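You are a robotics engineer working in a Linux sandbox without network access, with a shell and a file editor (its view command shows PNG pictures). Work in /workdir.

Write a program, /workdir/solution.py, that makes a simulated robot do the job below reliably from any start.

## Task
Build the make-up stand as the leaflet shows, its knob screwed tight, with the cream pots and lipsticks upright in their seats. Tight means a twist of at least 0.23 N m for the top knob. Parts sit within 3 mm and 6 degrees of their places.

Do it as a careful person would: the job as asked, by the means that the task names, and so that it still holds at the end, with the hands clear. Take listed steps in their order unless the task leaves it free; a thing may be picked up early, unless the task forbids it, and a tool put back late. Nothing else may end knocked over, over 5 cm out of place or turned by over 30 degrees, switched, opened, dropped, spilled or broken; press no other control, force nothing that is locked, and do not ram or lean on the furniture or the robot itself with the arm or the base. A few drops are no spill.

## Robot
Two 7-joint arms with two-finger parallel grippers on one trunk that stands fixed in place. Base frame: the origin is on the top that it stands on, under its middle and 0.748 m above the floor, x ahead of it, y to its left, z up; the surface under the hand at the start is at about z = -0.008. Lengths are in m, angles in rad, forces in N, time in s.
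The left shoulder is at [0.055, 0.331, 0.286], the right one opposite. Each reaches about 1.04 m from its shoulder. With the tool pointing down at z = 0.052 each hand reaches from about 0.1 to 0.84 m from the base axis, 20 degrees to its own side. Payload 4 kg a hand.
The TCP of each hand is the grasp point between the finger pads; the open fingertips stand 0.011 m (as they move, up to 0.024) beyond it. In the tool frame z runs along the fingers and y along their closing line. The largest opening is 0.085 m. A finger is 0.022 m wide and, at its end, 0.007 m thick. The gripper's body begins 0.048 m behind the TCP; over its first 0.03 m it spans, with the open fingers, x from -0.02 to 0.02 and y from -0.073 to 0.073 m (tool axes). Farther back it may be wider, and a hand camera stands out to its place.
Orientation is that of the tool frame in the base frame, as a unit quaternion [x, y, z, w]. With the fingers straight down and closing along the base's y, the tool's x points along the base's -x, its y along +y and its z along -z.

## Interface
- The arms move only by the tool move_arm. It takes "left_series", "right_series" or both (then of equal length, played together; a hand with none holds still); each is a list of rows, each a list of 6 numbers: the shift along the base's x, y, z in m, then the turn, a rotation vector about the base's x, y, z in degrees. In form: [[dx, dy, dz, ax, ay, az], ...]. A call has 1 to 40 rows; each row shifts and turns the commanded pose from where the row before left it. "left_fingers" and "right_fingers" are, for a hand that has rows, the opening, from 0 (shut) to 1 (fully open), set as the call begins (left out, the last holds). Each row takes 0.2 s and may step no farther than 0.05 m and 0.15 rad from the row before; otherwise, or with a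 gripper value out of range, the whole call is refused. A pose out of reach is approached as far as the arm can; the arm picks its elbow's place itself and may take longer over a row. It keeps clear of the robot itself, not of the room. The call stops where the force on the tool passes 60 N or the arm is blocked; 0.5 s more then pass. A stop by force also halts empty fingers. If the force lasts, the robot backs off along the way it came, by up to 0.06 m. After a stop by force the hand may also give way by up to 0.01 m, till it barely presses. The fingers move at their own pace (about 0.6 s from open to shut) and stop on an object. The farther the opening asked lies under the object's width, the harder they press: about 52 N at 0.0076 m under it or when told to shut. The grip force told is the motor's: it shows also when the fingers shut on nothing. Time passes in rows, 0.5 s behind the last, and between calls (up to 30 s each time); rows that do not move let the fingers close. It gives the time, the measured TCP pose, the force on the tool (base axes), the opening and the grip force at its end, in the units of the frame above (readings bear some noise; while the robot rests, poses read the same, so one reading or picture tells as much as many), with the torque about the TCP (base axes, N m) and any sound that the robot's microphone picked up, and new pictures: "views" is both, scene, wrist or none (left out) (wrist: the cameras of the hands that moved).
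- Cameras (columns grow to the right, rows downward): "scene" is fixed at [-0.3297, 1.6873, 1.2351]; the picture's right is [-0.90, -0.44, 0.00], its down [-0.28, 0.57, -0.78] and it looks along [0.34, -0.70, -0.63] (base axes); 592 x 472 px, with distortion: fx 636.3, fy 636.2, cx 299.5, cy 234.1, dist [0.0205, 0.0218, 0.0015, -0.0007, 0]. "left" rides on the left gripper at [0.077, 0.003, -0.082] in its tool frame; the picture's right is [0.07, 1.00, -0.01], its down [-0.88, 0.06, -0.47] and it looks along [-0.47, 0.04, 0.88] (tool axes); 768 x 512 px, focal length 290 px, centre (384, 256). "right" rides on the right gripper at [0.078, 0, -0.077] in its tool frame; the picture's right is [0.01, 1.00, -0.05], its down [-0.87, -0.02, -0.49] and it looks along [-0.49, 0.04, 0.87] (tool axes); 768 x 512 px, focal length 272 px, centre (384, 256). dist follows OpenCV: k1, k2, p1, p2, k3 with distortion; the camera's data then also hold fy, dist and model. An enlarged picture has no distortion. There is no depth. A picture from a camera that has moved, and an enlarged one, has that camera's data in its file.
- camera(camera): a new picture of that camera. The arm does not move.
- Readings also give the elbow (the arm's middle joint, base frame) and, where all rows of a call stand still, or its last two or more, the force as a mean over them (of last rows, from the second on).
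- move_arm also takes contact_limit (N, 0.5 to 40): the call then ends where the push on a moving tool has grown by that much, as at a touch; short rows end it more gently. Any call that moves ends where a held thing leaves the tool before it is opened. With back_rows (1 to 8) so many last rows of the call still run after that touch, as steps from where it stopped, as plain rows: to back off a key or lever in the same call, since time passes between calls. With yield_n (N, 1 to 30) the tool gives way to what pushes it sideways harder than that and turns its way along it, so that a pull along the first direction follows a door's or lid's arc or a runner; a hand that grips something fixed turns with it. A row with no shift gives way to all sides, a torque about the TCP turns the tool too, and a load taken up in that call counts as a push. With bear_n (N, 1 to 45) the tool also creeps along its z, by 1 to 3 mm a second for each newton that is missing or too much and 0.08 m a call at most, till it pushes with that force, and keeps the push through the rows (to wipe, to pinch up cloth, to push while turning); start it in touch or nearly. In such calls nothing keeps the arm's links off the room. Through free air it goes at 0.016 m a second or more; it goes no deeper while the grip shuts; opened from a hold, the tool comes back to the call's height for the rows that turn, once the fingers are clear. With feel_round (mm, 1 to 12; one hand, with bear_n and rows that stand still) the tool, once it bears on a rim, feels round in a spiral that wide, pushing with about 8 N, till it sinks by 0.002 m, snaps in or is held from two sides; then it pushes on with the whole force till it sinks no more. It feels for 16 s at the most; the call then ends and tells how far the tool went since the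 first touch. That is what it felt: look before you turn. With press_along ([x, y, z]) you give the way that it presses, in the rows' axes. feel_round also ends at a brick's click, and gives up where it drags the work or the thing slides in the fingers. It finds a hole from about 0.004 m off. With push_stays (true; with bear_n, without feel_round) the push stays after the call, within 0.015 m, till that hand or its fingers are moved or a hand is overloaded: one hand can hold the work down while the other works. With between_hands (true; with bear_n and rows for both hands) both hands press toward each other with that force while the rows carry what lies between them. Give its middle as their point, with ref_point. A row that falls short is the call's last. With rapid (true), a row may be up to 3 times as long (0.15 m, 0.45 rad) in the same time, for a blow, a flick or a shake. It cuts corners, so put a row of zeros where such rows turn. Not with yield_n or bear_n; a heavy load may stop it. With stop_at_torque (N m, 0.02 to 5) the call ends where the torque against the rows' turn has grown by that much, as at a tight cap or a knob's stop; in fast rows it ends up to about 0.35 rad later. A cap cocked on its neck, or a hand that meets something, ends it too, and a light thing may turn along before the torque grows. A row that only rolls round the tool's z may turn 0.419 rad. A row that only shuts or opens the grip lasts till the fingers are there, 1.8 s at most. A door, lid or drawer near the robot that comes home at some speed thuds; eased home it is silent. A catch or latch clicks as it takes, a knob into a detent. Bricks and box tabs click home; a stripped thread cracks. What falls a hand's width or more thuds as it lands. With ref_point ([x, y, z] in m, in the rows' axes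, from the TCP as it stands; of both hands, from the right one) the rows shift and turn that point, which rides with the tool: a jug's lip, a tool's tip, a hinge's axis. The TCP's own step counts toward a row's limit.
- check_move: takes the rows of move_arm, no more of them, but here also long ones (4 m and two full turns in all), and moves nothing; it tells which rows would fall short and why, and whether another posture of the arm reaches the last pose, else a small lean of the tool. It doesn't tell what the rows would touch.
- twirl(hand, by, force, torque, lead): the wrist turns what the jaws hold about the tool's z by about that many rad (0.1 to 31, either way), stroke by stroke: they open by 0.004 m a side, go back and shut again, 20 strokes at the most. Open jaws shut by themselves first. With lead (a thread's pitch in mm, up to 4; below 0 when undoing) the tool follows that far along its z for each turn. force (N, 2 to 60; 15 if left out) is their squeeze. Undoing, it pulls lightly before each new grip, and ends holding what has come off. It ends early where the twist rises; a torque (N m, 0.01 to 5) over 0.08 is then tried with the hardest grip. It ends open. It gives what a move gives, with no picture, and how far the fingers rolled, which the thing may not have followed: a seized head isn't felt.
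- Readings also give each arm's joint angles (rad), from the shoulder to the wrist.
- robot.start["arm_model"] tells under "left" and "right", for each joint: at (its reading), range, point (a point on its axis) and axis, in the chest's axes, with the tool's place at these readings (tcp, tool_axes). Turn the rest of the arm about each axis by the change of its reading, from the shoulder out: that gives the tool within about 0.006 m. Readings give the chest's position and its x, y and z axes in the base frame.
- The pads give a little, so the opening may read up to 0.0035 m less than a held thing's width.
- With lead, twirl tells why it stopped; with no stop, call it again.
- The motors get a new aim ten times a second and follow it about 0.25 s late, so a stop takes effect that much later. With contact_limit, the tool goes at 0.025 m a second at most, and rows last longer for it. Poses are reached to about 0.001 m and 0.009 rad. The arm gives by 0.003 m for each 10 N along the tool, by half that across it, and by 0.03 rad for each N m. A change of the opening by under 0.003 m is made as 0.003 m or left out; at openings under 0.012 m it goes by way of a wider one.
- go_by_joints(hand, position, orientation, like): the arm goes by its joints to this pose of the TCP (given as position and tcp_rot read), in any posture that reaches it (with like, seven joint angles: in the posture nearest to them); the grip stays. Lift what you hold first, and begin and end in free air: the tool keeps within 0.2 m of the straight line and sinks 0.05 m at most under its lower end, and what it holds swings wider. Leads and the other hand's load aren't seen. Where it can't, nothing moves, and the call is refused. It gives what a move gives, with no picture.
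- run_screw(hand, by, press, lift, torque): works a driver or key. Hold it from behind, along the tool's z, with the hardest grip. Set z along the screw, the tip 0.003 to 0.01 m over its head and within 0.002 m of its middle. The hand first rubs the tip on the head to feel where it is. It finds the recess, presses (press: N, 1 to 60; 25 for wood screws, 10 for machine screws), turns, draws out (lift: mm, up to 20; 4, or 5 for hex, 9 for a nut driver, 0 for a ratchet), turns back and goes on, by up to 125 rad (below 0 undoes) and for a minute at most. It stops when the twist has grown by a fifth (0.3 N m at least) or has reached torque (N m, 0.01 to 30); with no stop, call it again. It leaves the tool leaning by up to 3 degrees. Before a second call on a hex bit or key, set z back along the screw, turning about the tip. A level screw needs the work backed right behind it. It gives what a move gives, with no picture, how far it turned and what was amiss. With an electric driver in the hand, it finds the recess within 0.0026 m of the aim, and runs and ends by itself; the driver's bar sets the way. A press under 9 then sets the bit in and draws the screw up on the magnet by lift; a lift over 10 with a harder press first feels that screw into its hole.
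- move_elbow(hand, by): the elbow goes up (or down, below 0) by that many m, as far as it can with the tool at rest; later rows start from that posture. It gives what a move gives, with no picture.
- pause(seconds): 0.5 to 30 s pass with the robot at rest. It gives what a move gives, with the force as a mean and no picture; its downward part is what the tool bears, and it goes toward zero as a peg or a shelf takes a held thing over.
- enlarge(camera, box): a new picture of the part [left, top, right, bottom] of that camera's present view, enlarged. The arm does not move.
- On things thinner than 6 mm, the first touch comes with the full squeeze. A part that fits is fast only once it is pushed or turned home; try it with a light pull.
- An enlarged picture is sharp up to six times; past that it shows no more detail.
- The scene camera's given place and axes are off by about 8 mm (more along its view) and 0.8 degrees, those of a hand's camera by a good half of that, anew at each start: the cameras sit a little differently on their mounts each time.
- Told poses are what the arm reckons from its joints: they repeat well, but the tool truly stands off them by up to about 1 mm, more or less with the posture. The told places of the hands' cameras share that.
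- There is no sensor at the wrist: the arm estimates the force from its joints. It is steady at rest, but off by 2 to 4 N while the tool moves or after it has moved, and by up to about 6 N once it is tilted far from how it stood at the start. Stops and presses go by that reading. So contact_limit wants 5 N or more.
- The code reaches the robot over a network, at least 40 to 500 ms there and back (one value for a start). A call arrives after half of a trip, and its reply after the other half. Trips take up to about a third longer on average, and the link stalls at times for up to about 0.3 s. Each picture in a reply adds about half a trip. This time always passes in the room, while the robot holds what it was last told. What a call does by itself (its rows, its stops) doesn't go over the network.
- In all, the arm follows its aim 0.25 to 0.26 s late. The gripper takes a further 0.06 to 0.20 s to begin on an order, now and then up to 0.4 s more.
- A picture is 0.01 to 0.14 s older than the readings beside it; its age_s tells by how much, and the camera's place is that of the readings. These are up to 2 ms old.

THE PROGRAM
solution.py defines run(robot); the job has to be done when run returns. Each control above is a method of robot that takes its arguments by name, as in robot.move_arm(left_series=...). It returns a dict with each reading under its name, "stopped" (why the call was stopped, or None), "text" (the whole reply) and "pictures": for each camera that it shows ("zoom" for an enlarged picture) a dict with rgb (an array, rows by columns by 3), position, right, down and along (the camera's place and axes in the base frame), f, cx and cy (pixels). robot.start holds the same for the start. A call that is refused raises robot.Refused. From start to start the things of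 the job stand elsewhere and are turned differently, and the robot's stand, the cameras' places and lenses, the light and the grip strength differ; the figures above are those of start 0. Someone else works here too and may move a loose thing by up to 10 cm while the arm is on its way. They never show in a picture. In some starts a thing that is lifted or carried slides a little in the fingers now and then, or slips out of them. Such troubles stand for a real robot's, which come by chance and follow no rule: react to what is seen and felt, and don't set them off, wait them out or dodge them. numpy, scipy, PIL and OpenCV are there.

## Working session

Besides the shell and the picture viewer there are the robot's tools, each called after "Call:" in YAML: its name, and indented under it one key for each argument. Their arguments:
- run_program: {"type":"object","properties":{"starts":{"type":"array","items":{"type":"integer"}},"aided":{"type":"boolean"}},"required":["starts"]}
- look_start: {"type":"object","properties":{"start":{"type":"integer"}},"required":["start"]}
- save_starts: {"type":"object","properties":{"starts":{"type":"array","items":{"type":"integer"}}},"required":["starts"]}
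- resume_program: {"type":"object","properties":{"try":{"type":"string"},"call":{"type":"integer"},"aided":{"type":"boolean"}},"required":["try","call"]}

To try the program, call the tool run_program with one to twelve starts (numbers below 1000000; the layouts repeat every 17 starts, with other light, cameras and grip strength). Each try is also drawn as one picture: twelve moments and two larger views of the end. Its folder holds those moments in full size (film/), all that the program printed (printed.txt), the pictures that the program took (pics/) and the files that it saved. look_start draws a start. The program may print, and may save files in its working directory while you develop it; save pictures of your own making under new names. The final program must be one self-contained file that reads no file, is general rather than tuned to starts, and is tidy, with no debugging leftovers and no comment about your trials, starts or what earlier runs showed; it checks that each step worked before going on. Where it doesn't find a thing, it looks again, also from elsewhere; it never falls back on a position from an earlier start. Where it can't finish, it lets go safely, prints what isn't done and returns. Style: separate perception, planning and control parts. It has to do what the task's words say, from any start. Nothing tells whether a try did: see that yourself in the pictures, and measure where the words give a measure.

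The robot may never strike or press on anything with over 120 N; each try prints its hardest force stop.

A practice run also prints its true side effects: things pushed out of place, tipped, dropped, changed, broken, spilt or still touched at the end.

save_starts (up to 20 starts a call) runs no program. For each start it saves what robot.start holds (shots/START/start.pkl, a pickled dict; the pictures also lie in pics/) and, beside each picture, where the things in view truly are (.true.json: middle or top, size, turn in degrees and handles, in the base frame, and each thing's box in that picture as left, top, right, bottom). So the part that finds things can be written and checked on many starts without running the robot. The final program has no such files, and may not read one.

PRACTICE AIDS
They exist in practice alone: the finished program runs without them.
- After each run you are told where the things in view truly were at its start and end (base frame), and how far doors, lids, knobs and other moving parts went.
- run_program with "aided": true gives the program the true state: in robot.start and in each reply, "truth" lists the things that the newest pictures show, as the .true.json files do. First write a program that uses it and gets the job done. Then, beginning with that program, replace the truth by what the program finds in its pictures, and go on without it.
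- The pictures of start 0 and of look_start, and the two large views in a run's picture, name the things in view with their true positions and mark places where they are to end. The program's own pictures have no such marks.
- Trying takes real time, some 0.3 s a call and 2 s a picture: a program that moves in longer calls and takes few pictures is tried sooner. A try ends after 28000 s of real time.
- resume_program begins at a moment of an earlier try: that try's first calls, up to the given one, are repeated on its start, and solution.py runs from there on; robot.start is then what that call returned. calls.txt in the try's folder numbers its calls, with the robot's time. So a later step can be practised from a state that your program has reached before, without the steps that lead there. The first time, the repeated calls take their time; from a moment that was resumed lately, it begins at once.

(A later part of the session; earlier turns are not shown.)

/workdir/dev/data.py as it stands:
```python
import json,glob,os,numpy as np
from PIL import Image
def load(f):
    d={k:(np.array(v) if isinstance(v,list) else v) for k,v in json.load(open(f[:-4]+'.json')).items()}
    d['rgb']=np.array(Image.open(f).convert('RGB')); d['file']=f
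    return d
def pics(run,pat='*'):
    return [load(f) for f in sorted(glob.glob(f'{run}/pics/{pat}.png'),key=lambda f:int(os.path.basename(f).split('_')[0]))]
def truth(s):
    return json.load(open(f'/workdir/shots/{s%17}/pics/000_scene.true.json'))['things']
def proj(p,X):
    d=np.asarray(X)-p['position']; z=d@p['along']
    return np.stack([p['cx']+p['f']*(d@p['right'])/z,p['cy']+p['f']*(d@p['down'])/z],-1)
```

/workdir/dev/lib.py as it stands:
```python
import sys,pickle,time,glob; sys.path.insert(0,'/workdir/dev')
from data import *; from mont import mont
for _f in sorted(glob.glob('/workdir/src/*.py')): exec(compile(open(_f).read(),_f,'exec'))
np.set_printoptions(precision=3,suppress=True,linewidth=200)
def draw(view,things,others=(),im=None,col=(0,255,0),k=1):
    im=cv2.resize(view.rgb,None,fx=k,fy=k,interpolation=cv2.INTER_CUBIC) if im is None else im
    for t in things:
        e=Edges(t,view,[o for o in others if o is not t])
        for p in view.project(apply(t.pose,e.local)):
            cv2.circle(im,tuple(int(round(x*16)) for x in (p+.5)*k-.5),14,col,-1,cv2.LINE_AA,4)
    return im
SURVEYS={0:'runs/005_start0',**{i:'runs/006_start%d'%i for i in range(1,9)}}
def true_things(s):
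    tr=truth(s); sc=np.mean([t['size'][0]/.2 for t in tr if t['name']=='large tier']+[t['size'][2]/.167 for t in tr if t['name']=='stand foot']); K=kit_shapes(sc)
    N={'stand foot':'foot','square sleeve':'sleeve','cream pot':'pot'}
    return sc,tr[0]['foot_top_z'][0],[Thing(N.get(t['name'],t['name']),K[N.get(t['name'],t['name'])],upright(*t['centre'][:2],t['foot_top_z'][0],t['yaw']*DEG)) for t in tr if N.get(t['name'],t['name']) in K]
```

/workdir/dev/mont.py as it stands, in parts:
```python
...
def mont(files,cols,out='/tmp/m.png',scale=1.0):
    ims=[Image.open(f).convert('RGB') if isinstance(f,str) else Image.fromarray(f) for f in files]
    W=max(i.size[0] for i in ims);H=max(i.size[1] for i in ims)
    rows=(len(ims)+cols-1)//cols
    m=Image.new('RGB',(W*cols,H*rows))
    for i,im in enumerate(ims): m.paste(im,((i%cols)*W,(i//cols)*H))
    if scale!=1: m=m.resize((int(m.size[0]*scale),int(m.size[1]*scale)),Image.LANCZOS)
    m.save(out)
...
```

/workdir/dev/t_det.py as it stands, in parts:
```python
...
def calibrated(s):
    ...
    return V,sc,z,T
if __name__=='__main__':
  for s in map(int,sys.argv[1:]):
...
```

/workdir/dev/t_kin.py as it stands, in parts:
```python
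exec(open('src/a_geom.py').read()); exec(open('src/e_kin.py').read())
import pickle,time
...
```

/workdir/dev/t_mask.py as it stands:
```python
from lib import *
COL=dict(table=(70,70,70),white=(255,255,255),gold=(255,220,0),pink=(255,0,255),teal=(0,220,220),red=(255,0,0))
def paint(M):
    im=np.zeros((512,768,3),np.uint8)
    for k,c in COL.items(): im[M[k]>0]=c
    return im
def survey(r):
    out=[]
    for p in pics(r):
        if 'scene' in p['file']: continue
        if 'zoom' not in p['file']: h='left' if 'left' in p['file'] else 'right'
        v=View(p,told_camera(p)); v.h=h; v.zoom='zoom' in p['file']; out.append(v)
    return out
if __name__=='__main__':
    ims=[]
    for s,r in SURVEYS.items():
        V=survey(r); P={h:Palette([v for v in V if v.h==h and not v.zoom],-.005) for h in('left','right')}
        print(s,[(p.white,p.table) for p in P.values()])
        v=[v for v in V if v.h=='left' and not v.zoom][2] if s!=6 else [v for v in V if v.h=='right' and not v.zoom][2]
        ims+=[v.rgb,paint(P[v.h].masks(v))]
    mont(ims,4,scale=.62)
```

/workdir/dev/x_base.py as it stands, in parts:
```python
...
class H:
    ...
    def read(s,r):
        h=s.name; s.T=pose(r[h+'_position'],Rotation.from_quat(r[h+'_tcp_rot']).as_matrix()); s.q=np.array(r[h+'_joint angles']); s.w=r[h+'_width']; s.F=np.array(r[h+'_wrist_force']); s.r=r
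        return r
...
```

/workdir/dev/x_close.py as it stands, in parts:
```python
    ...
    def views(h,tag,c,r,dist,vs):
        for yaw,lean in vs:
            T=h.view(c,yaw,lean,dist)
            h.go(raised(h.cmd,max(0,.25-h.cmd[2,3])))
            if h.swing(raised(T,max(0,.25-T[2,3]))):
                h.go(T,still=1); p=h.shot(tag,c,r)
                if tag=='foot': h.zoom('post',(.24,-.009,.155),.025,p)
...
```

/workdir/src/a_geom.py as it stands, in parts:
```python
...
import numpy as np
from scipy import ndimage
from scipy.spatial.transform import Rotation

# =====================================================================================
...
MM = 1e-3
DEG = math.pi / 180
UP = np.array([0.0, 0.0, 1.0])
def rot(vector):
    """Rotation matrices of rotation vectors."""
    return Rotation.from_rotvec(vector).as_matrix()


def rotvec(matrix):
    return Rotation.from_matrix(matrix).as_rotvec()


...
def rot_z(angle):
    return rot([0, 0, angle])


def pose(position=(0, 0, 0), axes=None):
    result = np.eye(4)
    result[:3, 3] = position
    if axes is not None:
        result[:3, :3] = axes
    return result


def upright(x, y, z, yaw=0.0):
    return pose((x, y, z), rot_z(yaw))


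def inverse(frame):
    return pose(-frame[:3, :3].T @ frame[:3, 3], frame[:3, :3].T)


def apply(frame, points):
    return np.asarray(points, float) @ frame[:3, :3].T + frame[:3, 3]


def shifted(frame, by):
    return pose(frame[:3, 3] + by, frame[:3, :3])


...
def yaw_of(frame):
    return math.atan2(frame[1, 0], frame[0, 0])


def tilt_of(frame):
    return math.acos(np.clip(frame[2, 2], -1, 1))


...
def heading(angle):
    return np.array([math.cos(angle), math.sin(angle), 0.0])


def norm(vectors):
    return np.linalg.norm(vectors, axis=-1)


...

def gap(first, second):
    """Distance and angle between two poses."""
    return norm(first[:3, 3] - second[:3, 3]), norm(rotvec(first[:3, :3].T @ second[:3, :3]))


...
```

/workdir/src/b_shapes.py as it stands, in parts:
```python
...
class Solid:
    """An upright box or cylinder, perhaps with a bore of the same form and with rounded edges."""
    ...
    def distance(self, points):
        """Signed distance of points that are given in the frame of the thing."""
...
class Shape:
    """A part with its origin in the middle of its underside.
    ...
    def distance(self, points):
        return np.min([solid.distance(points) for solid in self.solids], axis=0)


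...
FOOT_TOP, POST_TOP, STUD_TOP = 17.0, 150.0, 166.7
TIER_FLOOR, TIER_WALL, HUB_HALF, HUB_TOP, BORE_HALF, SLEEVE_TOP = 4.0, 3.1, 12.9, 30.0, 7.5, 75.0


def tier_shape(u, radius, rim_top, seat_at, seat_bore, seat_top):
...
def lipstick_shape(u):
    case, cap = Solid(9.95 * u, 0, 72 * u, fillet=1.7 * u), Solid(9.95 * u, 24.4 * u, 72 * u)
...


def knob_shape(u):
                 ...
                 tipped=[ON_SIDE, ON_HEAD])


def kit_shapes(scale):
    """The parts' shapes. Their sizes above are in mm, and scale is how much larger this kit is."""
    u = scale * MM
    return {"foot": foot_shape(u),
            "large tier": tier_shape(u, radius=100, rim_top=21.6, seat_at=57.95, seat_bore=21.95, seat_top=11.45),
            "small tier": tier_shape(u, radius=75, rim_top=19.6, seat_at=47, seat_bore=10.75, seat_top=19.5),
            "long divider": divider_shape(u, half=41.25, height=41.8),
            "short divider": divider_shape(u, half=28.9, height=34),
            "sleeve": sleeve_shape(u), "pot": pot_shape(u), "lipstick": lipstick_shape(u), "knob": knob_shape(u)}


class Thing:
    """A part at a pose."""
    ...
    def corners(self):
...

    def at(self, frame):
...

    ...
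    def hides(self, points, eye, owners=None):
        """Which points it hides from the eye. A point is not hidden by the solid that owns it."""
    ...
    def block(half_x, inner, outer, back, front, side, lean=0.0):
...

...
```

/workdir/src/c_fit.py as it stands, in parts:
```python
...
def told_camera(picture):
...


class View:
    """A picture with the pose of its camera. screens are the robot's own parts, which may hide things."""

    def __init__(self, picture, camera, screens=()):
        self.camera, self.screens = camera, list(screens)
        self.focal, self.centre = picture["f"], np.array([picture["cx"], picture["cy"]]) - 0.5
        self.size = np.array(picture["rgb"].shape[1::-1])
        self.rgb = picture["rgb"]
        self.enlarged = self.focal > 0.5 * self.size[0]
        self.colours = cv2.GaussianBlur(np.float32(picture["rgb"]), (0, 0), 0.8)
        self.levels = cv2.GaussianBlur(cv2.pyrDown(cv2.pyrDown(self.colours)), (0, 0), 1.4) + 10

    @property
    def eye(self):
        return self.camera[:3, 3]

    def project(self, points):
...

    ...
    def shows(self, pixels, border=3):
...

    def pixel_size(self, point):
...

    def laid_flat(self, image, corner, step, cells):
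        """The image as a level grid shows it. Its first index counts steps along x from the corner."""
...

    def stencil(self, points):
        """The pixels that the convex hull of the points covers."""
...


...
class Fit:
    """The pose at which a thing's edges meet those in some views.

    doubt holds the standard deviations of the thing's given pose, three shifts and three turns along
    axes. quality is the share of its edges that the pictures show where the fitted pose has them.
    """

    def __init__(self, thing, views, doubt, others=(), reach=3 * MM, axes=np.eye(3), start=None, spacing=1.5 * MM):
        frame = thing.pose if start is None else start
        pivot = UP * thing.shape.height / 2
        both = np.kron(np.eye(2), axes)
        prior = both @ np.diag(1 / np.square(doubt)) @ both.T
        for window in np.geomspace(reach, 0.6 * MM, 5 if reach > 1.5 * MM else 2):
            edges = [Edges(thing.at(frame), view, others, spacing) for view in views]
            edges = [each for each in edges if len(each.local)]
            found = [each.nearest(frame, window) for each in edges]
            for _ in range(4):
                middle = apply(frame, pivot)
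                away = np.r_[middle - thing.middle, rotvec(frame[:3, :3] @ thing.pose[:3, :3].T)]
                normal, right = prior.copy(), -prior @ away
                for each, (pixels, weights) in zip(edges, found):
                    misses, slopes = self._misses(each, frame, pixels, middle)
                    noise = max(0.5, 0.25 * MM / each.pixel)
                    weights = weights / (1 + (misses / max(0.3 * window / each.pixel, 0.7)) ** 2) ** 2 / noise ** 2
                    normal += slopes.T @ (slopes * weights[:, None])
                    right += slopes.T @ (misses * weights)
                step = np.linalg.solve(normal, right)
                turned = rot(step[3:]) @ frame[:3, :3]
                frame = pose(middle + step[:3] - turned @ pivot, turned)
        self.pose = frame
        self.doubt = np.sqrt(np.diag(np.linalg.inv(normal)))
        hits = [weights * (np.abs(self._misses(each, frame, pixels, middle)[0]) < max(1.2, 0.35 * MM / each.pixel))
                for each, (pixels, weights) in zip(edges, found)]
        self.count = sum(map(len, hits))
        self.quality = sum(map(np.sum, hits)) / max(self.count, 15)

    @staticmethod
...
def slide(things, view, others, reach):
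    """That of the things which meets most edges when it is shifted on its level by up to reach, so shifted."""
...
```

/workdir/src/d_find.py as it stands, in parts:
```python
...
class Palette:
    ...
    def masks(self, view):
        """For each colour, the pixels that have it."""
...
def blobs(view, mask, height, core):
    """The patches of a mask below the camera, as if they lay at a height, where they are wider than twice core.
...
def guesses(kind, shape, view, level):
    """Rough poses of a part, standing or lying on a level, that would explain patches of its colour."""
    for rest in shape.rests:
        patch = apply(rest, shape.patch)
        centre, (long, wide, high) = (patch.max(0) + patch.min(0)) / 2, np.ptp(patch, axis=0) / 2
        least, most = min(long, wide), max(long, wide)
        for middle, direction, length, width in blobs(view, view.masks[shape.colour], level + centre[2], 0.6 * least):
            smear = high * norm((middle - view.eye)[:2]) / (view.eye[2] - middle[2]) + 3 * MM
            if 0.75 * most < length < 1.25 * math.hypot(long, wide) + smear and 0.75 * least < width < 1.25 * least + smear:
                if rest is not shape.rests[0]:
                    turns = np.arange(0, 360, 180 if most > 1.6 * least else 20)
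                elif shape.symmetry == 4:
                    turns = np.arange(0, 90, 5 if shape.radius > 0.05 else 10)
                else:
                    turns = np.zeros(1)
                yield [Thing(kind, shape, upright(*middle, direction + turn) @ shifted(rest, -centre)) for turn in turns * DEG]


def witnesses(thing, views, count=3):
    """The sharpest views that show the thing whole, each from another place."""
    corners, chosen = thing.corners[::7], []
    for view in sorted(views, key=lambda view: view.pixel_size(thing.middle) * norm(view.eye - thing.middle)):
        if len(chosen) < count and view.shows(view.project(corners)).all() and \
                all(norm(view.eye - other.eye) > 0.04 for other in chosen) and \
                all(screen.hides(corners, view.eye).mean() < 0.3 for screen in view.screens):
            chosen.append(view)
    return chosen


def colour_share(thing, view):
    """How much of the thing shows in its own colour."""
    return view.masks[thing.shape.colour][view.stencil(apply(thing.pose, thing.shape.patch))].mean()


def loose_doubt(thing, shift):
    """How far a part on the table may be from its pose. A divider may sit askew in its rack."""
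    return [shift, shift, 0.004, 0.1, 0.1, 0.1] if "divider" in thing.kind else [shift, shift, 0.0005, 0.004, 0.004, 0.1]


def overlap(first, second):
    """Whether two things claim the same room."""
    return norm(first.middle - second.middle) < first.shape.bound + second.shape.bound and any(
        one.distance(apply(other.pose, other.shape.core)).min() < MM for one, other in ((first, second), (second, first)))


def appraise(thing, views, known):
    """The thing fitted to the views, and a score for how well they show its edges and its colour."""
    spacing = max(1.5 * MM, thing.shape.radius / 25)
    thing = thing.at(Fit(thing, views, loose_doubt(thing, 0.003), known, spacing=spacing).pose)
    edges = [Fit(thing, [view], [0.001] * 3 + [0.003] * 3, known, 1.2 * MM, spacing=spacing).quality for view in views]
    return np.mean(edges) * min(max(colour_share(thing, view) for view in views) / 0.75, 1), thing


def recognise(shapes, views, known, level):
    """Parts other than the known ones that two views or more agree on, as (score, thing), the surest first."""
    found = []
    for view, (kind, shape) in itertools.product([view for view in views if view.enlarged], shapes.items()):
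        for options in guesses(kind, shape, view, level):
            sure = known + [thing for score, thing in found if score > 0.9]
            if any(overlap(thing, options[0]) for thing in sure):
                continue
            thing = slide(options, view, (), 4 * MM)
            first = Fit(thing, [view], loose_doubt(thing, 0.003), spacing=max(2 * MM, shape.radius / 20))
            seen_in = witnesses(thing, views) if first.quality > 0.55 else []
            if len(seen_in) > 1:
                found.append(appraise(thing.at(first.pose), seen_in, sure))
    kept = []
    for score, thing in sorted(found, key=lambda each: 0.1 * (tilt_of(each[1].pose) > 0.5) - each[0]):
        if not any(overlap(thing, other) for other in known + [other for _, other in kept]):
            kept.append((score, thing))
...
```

View /tmp/m.png

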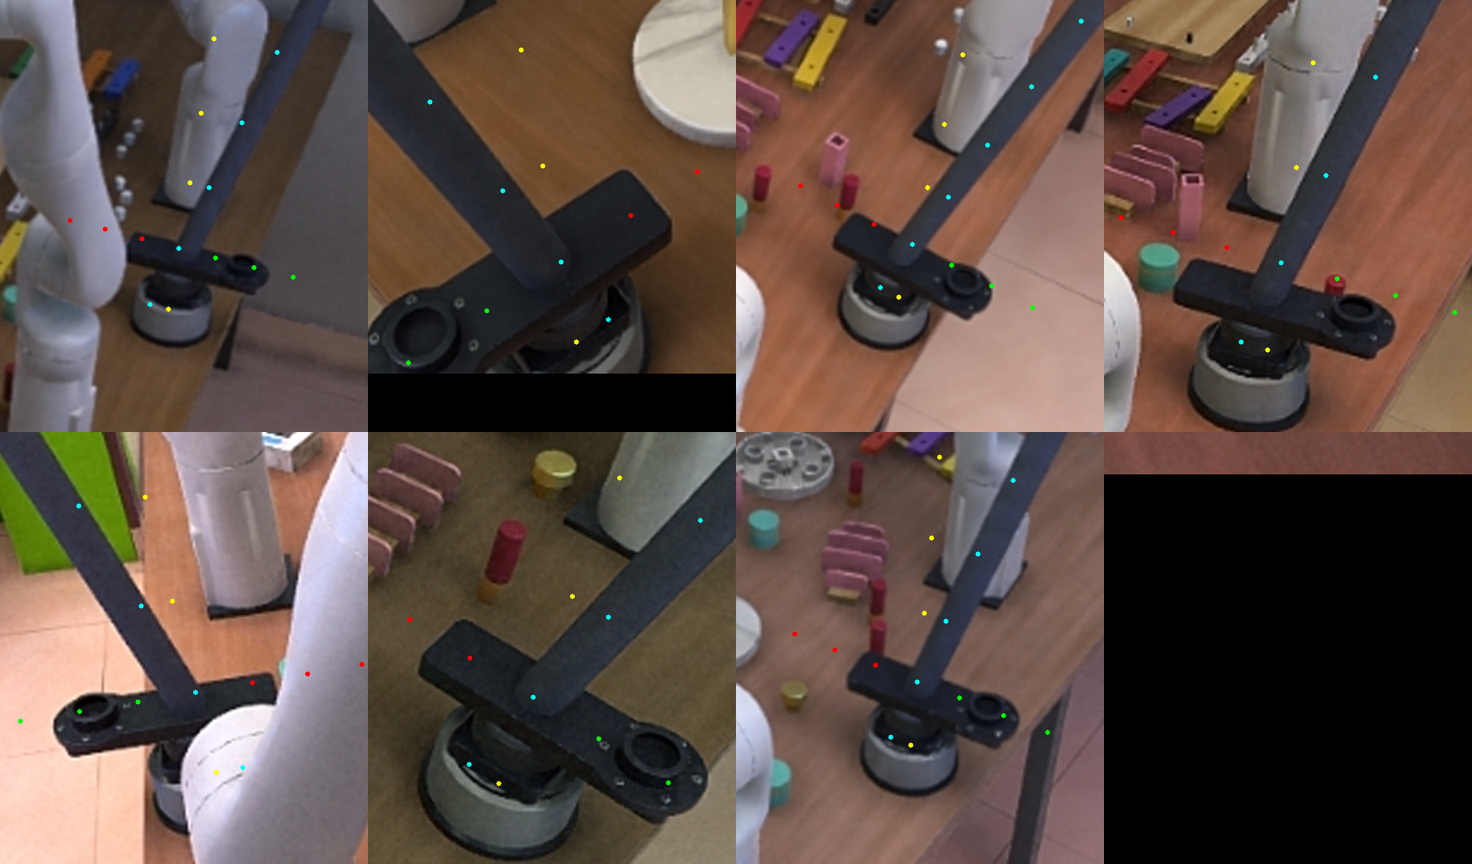

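```bash
cd /workdir && ls runs; ls runs/014*; cut -c1-170 runs/014*/log.txt | grep -v '^left\|^right\|^chest' | awk 'NR%2==0' | tail -36; python -c "
import json;print([(t['name'],t['yaw']) for t in json.load(open('shots/12/pics/000_scene.true.json'))['things']])"
```

```text
002_start12
003_start1
005_start0
006_start1
006_start2
006_start3
006_start4
006_start5
006_start6
006_start7
006_start8
007_start12
008_start12
009_start12
010_start12
011_start1
011_start12
011_start3
011_start4
011_start5
011_start7
012_start12
013_start12
014_start12
calls.txt
film
film.png
log.txt
pics
printed.txt
solution.py
go right 406.2 err [ -0.5  -3.2 -15.2] [-9.  5. -1.] F [-0.4  0.4  1.7] [-0.03, 0.19, -0.09] w 0.045 0.1 None []
go left 409.9 err [ 0.   0.  -0.2] [0. 0. 0.] F [ 0.  -2.2 -0.5] [0.34, 0.0, 0.07] w 0.0155 0.0 None []
go left 413.7 err [-0.716 -0.193  0.061] [ 1.  1. -0.] F [ 0.7 -1.  -0.3] [0.09, 0.36, 0.18] w 0.0155 0.1 None []
go left 417.2 err [-0.045  0.11  -0.127] [ 1.  1. -0.] F [ 1.6 -1.1 -2. ] [-0.2, 0.45, -0.18] w 0.0071 0.0 None []
roll -0.02 did -0.023 F [-0.1  2.5  1.9] M [-0.22, 0.04, -0.19] LF [1.6, -1.1, -2.1] 0.0332   [-137.0, -137.0]
roll -0.06 did -0.049 F [ 0.  -3.3  6.4] M [-0.31, 0.47, -0.01] LF [-1.0, 1.0, -1.0] 0.0332   [-135.0, -135.0]
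roll -0.06 did -0.063 F [ 1.  -1.5  6.5] M [-0.58, 0.45, -0.02] LF [-0.9, 1.2, -0.8] 0.0332   [-135.0, -135.0]
roll -0.06 did -0.064 F [ 3.4 -1.3  4.7] M [-0.68, 0.6, -0.15] LF [-0.8, 0.3, -1.5] 0.0332   [-135.0, -135.0]
roll -0.06 did -0.061 F [-1.7 -3.6  4.4] M [0.06, 0.02, -0.06] LF [0.9, -1.3, -1.7] 0.0332   [-137.0, -137.0]
roll -0.06 did -0.058 F [-2.6 -0.9  1.6] M [-0.05, -0.13, 0.0] LF [1.0, -1.4, -1.8] 0.0332   [-136.0, -136.0]
roll -0.06 did -0.066 F [-0.8  2.   0.6] M [-0.08, -0.13, -0.07] LF [1.0, -1.3, -1.9] 0.0332   [-136.0, -136.0]
roll -0.06 did -0.059 F [-0.1  1.8 -2.7] M [-0.1, -0.04, -0.11] LF [1.1, -1.4, -1.9] 0.0332   [-136.0, -136.0]
roll back
roll 0.06 did 0.069 F [-0.7  1.5 -2.8] M [-0.02, -0.02, -0.03] LF [1.1, -1.4, -1.9] 0.0332   [-136.0, -136.0]
roll 0.06 did 0.064 F [-0.5  1.3 -2.8] M [-0.03, -0.14, 0.02] LF [1.1, -1.4, -1.9] 0.0332   [-136.0, -136.0]
roll 0.06 did 0.058 F [-1.2  0.1 -6.5] M [0.85, -0.55, 0.01] LF [1.1, -1.2, -1.7] 0.0332   [-137.0, -137.0]
roll 0.06 did 0.068 F [-2.6 -2.9  1.3] M [0.75, -0.56, 0.0] LF [1.1, -1.3, -1.7] 0.0332   [-139.0, -139.0]
roll 0.06 did 0.052 F [-2.6  1.2 -2.5] M [0.6, -0.66, -0.04] LF [1.7, -2.2, -1.6] 0.0332   [-140.0, -140.0]
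roll 0.06 did 0.060 F [-1.1  4.2  1.2] M [-0.62, 0.67, 0.02] LF [1.8, -3.7, -2.4] 0.0332   [-140.0, -140.0]
roll 0.06 did 0.061 F [-4.  3. -1.] M [0.26, -0.44, 0.04] LF [2.7, -3.9, -3.2] 0.0332   [-141.0, -141.0]
roll 0.06 did 0.057 F [-0.9  6.1  0.5] M [-0.36, 1.04, 0.27] LF [3.9, -4.9, -1.7] 0.0332   [-141.0, -141.0]
roll 0.06 did 0.057 F [-5.2  4.   1.9] M [-0.26, 0.33, 0.49] LF [3.5, -8.3, -1.0] 0.0329   [-142.0, -142.0]
roll 0.06 did 0.057 F [-2.8  7.1  0.5] M [-0.15, 0.98, 0.61] LF [2.9, -6.0, 0.4] 0.0329   [-143.0, -143.0]
roll 0.06 did 0.057 F [-4.1  7.1  0.8] M [0.16, 1.02, 0.91] LF [5.8, -7.3, -1.2] 0.0329   [-145.0, -145.0]
roll 0.06 did 0.054 F [-4.9  7.9  1.2] M [0.0, 0.33, 1.09] LF [7.4, -8.6, -1.5] 0.0329   [-146.0, -146.0]
roll 0.06 did 0.062 F [-8.   8.8  2.2] M [0.01, 0.27, 0.86] LF [7.2, -8.5, -1.2] 0.0332   [-146.0, -146.0]
roll 0.06 did 0.052 F [-9.8  6.8  1.2] M [-0.03, -0.18, 1.15] LF [8.4, -9.0, -1.4] 0.0332   [-147.0, -147.0]
roll 0.06 did 0.055 F [-10.3   8.8   1.3] M [-0.23, -0.01, 1.28] LF [9.8, -9.5, -1.3] 0.0329   [-148.0, -148.0]
roll 0.06 did 0.066 F [-12.8   6.4   1.7] M [0.07, 0.16, 1.21] LF [10.9, -10.0, -1.0] 0.0332   [-148.0, -149.0]
roll 0.06 did 0.079 F [-10.9   3.6   1.3] M [-0.06, 0.28, 0.95] LF [10.6, -5.3, -1.1] 0.0329   [-145.0, -145.0]
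roll 0.06 did 0.059 F [-12.8   4.6   0.7] M [-0.07, 0.17, 0.98] LF [11.9, -5.9, -1.7] 0.0329   [-145.0, -146.0]
roll 0.06 did 0.083 F [-4.8  0.8  1.1] M [-0.32, -0.23, 0.15] LF [1.5, -4.5, -0.1] 0.0301   [-137.0, -137.0]
roll 0.06 did 0.056 F [-1.7  0.9  1.7] M [-0.09, -0.05, 0.02] LF [-0.7, -4.7, -1.0] 0.0   [-132.0, -133.0]
roll 0.06 did 0.063 F [-1.   1.2  2. ] M [-0.07, -0.11, 0.03] LF [-0.7, -4.6, -1.0] 0.0   [-132.0, -133.0]
roll 0.06 did 0.069 F [-0.8  1.7  1.4] M [-0.16, 0.03, -0.01] LF [-0.6, -4.5, -1.1] 0.0   [-132.0, -133.0]
[('stand foot', 99.0), ('large tier', -88.0), ('small tier', -120.0), ('square sleeve', 123.0), ('long divider', 18.0), ('long divider', 18.0), ('long divider', 18.0), ('long divider', 19.0), ('short divider', 26.0), ('short divider', 26.0), ('short divider', 26.0), ('short divider', 25.0), ('cream pot', 124.0), ('lipstick', 34.0), ('cream pot', -114.0), ('lipstick', -135.0)]
```

```bash
cd /workdir && python - <<'E'
s=open('src/c_fit.py').read()
s=s.replace('''    """A picture with the pose of its camera. screens are the robot's own parts, which may hide things."""

    def __init__(self, picture, camera, screens=()):
        self.camera, self.screens = camera, list(screens)
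''','''    """A picture with the pose of its camera. screens are the robot's own parts, which may hide things."""

    def __init__(self, picture, correction=np.eye(4), screens=()):
        self.told = told_camera(picture)
        self.camera, self.screens, self.masks = self.told @ correction, list(screens), {}
''')
s=s.replace('''    axes. quality is the share of its edges that the pictures show where the fitted pose has them.
''','''    axes. quality is the share of its edges that the pictures show where the fitted pose has them, and
    weakest is that share among the edges of the worst direction.
''')
s=s.replace('''        self.quality = sum(map(np.sum, hits)) / max(self.count, 15)
''','''        self.quality = self.weakest = sum(map(np.sum, hits)) / max(self.count, 15)
        for each, hit in zip(edges, hits):
            facing = (each.normals @ np.array([heading(turn * 15 * DEG)[:2] for turn in range(12)]).T) ** 8
            self.weakest = min(self.weakest, ((hit @ facing + 1) / (facing.sum(0) + 1)).min())
''')
open('src/c_fit.py','w').write(s)

s=open('src/d_find.py').read()
s=s.replace('''            smear = high * norm((middle - view.eye)[:2]) / (view.eye[2] - middle[2]) + 3 * MM
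            if 0.75 * most < length < 1.25 * math.hypot(long, wide) + smear and 0.75 * least < width < 1.25 * least + smear:
''','''            smear = high * np.abs((middle - view.eye) @ rot_z(direction)) / (view.eye[2] - middle[2]) + 4 * MM
            if 0.75 * most < length < 1.1 * math.hypot(long, wide) + smear[0] and 0.75 * least < width < 1.2 * least + smear[1]:
''')
s=s[:s.index('def witnesses(')]+'''def colour_share(thing, view):
    """How much of the thing shows in its own colour."""
    pixels = view.masks[thing.shape.colour][view.stencil(apply(thing.pose, thing.shape.patch))]
    return pixels.mean() if len(pixels) else 0.0


def in_sight(points, view, others=()):
    """The share of the points that a view shows."""
    seen = view.shows(view.project(points))
    for other in (*view.screens, *others):
        seen &= ~other.hides(points, view.eye)
    return seen.mean()


def loose_doubt(thing, shift):
    """How far a part on the table may be from its pose. Dividers sit askew in their racks, and so may what lies."""
    if "divider" in thing.kind or tilt_of(thing.pose) > 0.1:
        return [shift, shift, 0.004, 0.1, 0.1, 0.1]
    return [shift, shift, 0.0007, 0.004, 0.004, 0.1]


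def overlap(first, second):
    """Whether two things claim the same room."""
    return norm(first.middle - second.middle) < first.shape.bound + second.shape.bound and any(
        one.distance(apply(other.pose, other.shape.core)).min() < MM for one, other in ((first, second), (second, first)))


class Survey:
    """Views from above, and the parts that two or more of them agree on.

    wanted tells how many of each kind are sought, and known are the things whose places are sure.
    """

    def __init__(self, shapes, level, wanted, known):
        self.shapes, self.level, self.wanted, self.known = shapes, level, wanted, known
        self.views, self.single, self.sightings = [], [], []

    def add(self, view):
        self.views.append(view)
        if not view.enlarged:
            return
        sure = self.known + [thing for score, thing in self.sightings if score > 0.9]
        for kind in self.wanted:
            for options in guesses(kind, self.shapes[kind], view, self.level):
                if not any(overlap(thing, options[0]) for thing in sure):
                    thing = slide(options, view, (), 4 * MM)
                    fit = Fit(thing, [view], loose_doubt(thing, 0.003), spacing=max(2 * MM, thing.shape.radius / 20))
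                    self.single += [thing.at(fit.pose)] * bool(fit.quality > 0.55)
        for thing in list(self.single):
            witnesses = self._witnesses(thing)
            if len(witnesses) > 1:
                self.single.remove(thing)
                self.sightings.append(self._appraise(thing, witnesses, sure))

    def _witnesses(self, thing):
        """The three sharpest views that show the thing, each from another place."""
        chosen = []
        for view in sorted(self.views, key=lambda view: view.pixel_size(thing.middle) * norm(view.eye - thing.middle)):
            if len(chosen) < 3 and all(norm(view.eye - other.eye) > 0.04 for other in chosen) and \\
                    in_sight(thing.corners[::7], view) > 0.8 and colour_share(thing, view) > 0.35:
                chosen.append(view)
        return chosen

    @staticmethod
    def _appraise(thing, views, others):
        """A score for how well the views show the thing's edges and its colour, and the thing fitted to them."""
        spacing = max(1.5 * MM, thing.shape.radius / 25)
        thing = thing.at(Fit(thing, views, loose_doubt(thing, 0.003), others, spacing=spacing).pose)
        fits = [Fit(thing, [view], [0.001] * 3 + [0.003] * 3, others, 1.2 * MM, spacing=spacing) for view in views]
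        edges = np.mean(sorted(0.7 * fit.quality + 0.3 * fit.weakest for fit in fits)[-2:])
        colour = min(max(colour_share(thing, view) for view in views) / 0.7, 1)
        return edges * colour - 0.12 * (tilt_of(thing.pose) > 0.5), thing

    def parts(self, least):
        """The best sightings of what is wanted, down to a least score."""
        kept = []
        for score, thing in sorted(self.sightings, key=lambda sighting: -sighting[0]):
            if score > least and sum(other.kind == thing.kind for other in kept) < self.wanted[thing.kind] and \\
                    not any(overlap(thing, other) for other in self.known + kept):
                kept.append(thing)
        return kept


def tiers_in(view, level):
    """The tiers that a view shows, each with the size that the kit seems to have."""
    for middle, _, length, width in blobs(view, view.masks["white"], level + 0.018, 0.045):
        for kind, radius in TIER_RADII.items():
            scale = width / (radius * MM)
            if abs(scale - 1) < 0.14 and length < 1.25 * width:
                shape = kit_shapes(scale)[kind]
                tier = slide([Thing(kind, shape, upright(*middle[:2], level, turn * DEG)) for turn in range(0, 90, 5)],
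                             view, (), 5 * MM)
                fit = Fit(tier, [view], [0.01] * 3 + [0.01, 0.01, 0.1], reach=4 * MM, spacing=3 * MM)
                if fit.quality > 0.75:
                    yield tier.at(fit.pose), scale


class Calibration:
    """How the cameras sit on the hands, the kit's size and the table's height, from views of tiers at rest."""

    NOISE = np.repeat([0.3 * MM, 0.002], 3)

    def __init__(self, scale):
        self.scale, self.corrections, self.targets, self.sightings, self.misses = scale, {}, {}, [], {}

    def begin(self, hand, tier):
        self.sightings = [each for each in self.sightings if each[0] != hand]
        self.corrections[hand], self.targets[hand] = np.eye(4), tier.pose

    def add(self, hand, view, frame):
        """Takes in the pose at which a view shows the hand's tier, and solves anew."""
        seen = inverse(view.camera) @ frame
        self.sightings.append((hand, view.told, seen[:3, 3] / self.scale, seen[:3, :3]))

        def misses(values):
            self.scale, rows = values[0], values[1:].reshape(-1, 10)
            for name, row in zip(self.targets, rows):
                self.corrections[name], self.targets[name] = pose(row[:3], rot(row[3:6])), upright(*row[6:])
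            errors = [difference(told @ self.corrections[name] @ pose(place * self.scale, axes), self.targets[name])
                      for name, told, place, axes in self.sightings] / self.NOISE
            self.misses[hand] = np.sqrt(np.mean(errors[[each[0] == hand for each in self.sightings]] ** 2))
            return np.r_[errors.ravel(), rows[:, :6].ravel() / 0.006, rows[:, 8] / 0.01, (self.scale - 1) / 0.1]

        start = [np.r_[np.zeros(6), target[:3, 3], yaw_of(target)] for target in self.targets.values()]
        misses(least_squares(misses, np.r_[self.scale, np.ravel(start)], loss="soft_l1", f_scale=2, x_scale=1e-3).x)

    @property
    def level(self):
        return np.mean([target[2, 3] for target in self.targets.values()])

    @classmethod
    def most_telling(cls, cameras, target, count):
        """The indices of those camera poses whose views of a target settle the unknowns best."""
        gains = []
        for camera in cameras:
            axes, ray = camera[:3, :3], target - camera[:3, 3]
            slopes = np.block([[axes, np.cross(axes.T, ray).T, ray[:, None], np.eye(3, 4)],
                               [np.zeros((3, 3)), axes, np.zeros((3, 4)), UP[:, None]]]) / cls.NOISE[:, None]
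            gains.append(slopes.T @ slopes)
        known, chosen = np.eye(11) / 0.02 ** 2, []
        for _ in range(min(count, len(gains))):
            worth = np.linalg.slogdet(known + gains)[1]
            worth[chosen] = -np.inf
            chosen.append(worth.argmax())
            known = known + gains[chosen[-1]]
        return chosen


class Room:
    """How tall unknown things may be at each spot: every sight line to the bare table lowers that."""

    CORNER, STEP, CELLS = np.array([-0.5, -1.2]), 0.004, (400, 600)
    HEIGHTS = np.r_[0:0.1:0.008, 0.104:0.361:0.016]

    def __init__(self, level, free):
        """free are places that are known not to lie behind a wall."""
        self.level = level
        self.tops = np.full(self.CELLS, self.HEIGHTS[-1], np.float32)
        self.border = cv2.convexHull(np.float32(free)[:, :2].copy())

    def carve(self, view):
        bare = cv2.erode(view.masks["table"], np.ones((3, 3), np.uint8))
        for height in self.HEIGHTS[::-1]:
            seen = view.laid_flat(bare, np.r_[self.CORNER, self.level + height], self.STEP, self.CELLS)
            self.tops[(seen > 0) & (self.tops > height)] = height
        spots = np.argwhere(cv2.morphologyEx(seen, cv2.MORPH_OPEN, np.ones((7, 7), np.uint8))) * self.STEP + self.CORNER
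        spots = spots[norm(spots - view.eye[:2]) < 1.5 * view.eye[2]]
        self.border = cv2.convexHull(np.float32(np.r_[self.border[:, 0], spots]))

    def explain(self, thing):
        """Takes a known thing out of the unknown."""
        fill(self.tops, (thing.corners[:, :2] - self.CORNER) / self.STEP, 0, rim=2)

    def heights(self):
        """The heights over the table, with a wall wherever no table has been seen."""
        inside = fill(np.zeros(self.CELLS, np.uint8), (self.border[:, 0] - self.CORNER) / self.STEP, 1)
        return np.where(inside > 0, self.tops, np.float32(2))


def fill(grid, cells, value, rim=0):
    """Sets the convex hull of some cells of a grid, and a rim round it, to a value."""
    hull = cv2.convexHull(np.int32((cells[:, ::-1] * 16).round()))
    if rim:
        cv2.polylines(grid, [hull], True, value, 2 * rim + 1, shift=4)
    return cv2.fillConvexPoly(grid, hull, value, shift=4)


'''
open('src/d_find.py','w').write(s)

s=open('src/a_geom.py').read()
s=s.replace("from scipy import ndimage\n","from scipy import ndimage\nfrom scipy.optimize import least_squares, linear_sum_assignment\n")
s=s.replace('''def gap(first, second):
    """Distance and angle between two poses."""
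    return norm(first[:3, 3] - second[:3, 3]), norm(rotvec(first[:3, :3].T @ second[:3, :3]))
''','''def difference(first, second):
    """The shift and the turn that lead from the second pose to the first, as six numbers."""
    return np.r_[first[:3, 3] - second[:3, 3], rotvec(first[:3, :3] @ second[:3, :3].T)]


def gap(first, second):
    """Distance and angle between two poses."""
    return norm(difference(first, second).reshape(2, 3))
''')
s=s.replace('''def shifted(frame, by):
    return pose(frame[:3, 3] + by, frame[:3, :3])
''','''def shifted(frame, by):
    return pose(by) @ frame
''')
open('src/a_geom.py','w').write(s)
s=open('src/b_shapes.py').read()
s=s.replace("SLEEVE_TOP = 4.0, 3.1, 12.9, 30.0, 7.5, 75.0\n","SLEEVE_TOP = 4.0, 3.1, 12.9, 30.0, 7.5, 75.0\nTIER_RADII = {\"large tier\": 100.0, \"small tier\": 75.0}\n")
s=s.replace("radius=100, rim_top",'TIER_RADII["large tier"], rim_top').replace("radius=75, rim_top",'TIER_RADII["small tier"], rim_top')
s=s.replace('''"lipstick": lipstick_shape(u), "knob": knob_shape(u)}''','''"lipstick": lipstick_shape(u), "knob": knob_shape(u),
            "rack": Shape("table", 2, [Solid((23 * u, 24 * u), 0, 16 * u)])}''')
open('src/b_shapes.py','w').write(s)
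s=open('dev/t_mask.py').read().replace("View(p,told_camera(p))","View(p)")
open('dev/t_mask.py','w').write(s)
s=open('dev/t_det.py').read()
s=s[:s.index("if __name__")]+'''COUNTS={'foot':1,'large tier':1,'small tier':1,'long divider':4,'short divider':4,'sleeve':1,'pot':4,'lipstick':4,'knob':1}
if __name__=='__main__':
  for s in map(int,sys.argv[1:]):
    V,sc,z,T=calibrated(s); K=kit_shapes(sc); t0=time.time()
    S=Survey(K,z,{k:n+2 for k,n in COUNTS.items()},[])
    for v in V: S.add(v)
    Q={id(t):q for q,t in S.sightings}; F=[(Q[id(t)],t) for t in S.parts(.4)]
    print(s,'%.1fs'%(time.time()-t0),' || '.join(k[:7]+': '+' '.join('%.2f%s%s'%(q,'L' if tilt_of(t.pose)>.5 else '','T' if any(x.kind==k and norm(x.middle-t.middle)<.008 for x in T) else '') for q,t in F if t.kind==k and q>.3) for k in COUNTS))
'''
open('dev/t_det.py','w').write(s)
E
(python dev/t_det.py 0 1 2 3 4 > /tmp/a.txt &  python dev/t_det.py 5 6 7 8 >/tmp/b.txt; wait; cat /tmp/a.txt /tmp/b.txt)
```

```text
0 11.2s foot:  || large t: 0.99T || small t: 0.99T || long di: 0.94T 0.92T 0.91T 0.87T 0.50L || short d: 0.93T 0.93T 0.92T 0.85T 0.71L || sleeve: 0.99T || pot: 0.90 0.90 0.79T 0.76T || lipstic: 0.92 0.88T 0.87T 0.72 || knob: 0.81 0.53
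1 13.0s foot: 0.97T || large t: 0.97T || small t: 0.99T || long di: 0.99T 0.94T 0.90T 0.89T || short d: 0.96T 0.96T 0.90T 0.89T 0.59 0.42 || sleeve: 1.00T 0.59L 0.45 || pot: 0.90T 0.84 0.79T 0.75 || lipstic: 1.00 0.98T 0.97 0.71T || knob: 0.87
2 12.2s foot:  || large t:  || small t: 0.99T || long di: 0.99T 0.99T 0.94T 0.78T 0.58L || short d: 1.00T 0.99 0.97T 0.96T || sleeve: 1.00T || pot: 0.90 0.82 0.76T 0.73T || lipstic: 0.88 0.87 0.86T 0.84T || knob: 0.90 0.42
3 16.3s foot: 0.93T || large t: 0.97T || small t: 1.00T || long di: 0.94T 0.92T 0.92T 0.89 0.87 0.76T || short d: 0.97T 0.94 0.91T 0.87T 0.79 0.76 || sleeve: 0.99T 0.46L || pot: 0.90T 0.81 0.80T 0.74 || lipstic: 0.93 0.92 0.85T 0.85T || knob: 0.88
4 15.3s foot: 0.93T || large t: 0.97T || small t: 1.00T || long di: 0.99T 0.98T 0.89T 0.86T || short d: 1.00T 0.95T 0.93T 0.86T 0.76T || sleeve: 1.00T 0.55L 0.45 || pot: 0.91 0.87T 0.79 0.76T || lipstic: 0.94T 0.94T 0.92 0.90 || knob: 0.78
5 14.8s foot: 0.94T || large t: 0.93T || small t: 0.99T || long di: 0.93T 0.90T 0.86T 0.85T 0.40L || short d: 0.95T 0.91T 0.87T 0.84T || sleeve: 0.96T 0.45 || pot: 0.84 0.83T 0.73T 0.72 || lipstic: 0.75T 0.72T 0.64 0.49 || knob: 0.85
6 15.6s foot: 0.95T || large t:  || small t: 0.94T || long di: 0.93T 0.90T 0.84T 0.83T || short d: 1.00T 0.94T 0.90T 0.85 0.82T || sleeve: 0.98T 0.48 || pot: 0.90T 0.88LT 0.76 0.65 || lipstic: 0.73 0.65 0.64T 0.52 || knob: 0.91
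7 15.2s foot: 0.95T || large t: 0.97T || small t: 0.99T || long di: 0.93T 0.93T 0.92T 0.87T || short d: 0.93 0.91T 0.90 0.87T 0.87T || sleeve: 1.00T 0.49 0.49L || pot: 0.95T 0.80 0.78T 0.77 || lipstic: 0.85 0.84T 0.82T 0.66 || knob: 0.85
8 14.2s foot: 0.80T || large t: 0.99T || small t: 0.99T || long di: 0.96T 0.95 0.93T 0.86T || short d: 0.94T 0.94T 0.93T 0.90T 0.41 || sleeve: 1.00T 0.47L 0.47L || pot: 0.80 0.80T 0.73 0.73T || lipstic: 0.97 0.95T 0.89T 0.84 || knob: 0.72
```

```bash
cd /workdir && cat > /tmp/t.py <<'E'
import sys; sys.path.insert(0,'/workdir/dev')
from lib import *
S=pickle.load(open('runs/007_start12/shots.pkl','rb'))+pickle.load(open('runs/009_start12/shots.pkl','rb'))
print([s['tag'] for s in S if 'full' not in s['tag']])
ims=[cv2.resize(s['rgb'],None,fx=300/max(s['rgb'].shape),fy=300/max(s['rgb'].shape),interpolation=cv2.INTER_AREA) for s in S if 'full' not in s['tag'] and s['tag'][:3] in('pot','lip','kno','lon')]
mont(ims,6,scale=.8)
E
python /tmp/t.py
```

```text
['large', 'large', 'large', 'large', 'large', 'large', 'long', 'long', 'long', 'pot', 'pot', 'knob', 'knob', 'knob', 'small', 'small', 'small', 'small', 'small', 'small', 'short', 'short', 'lipstick', 'sleeve', 'sleeve', 'foot', 'post', 'foot', 'post', 'foot', 'post', 'long0', 'long1', 'long2', 'long3', 'long4', 'pot0', 'pot1', 'pot2', 'pot3', 'pot4', 'sleeve0', 'sleeve1', 'sleeve2', 'sleeve3', 'sleeve4', 'small0', 'small1', 'small2', 'small3', 'small4', 'short0', 'short1', 'short2', 'short3', 'short4', 'knob0', 'knob1', 'knob2', 'knob3', 'knob4', 'knob4', 'lip0', 'lip1', 'lip2', 'lip3', 'lip4']
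```

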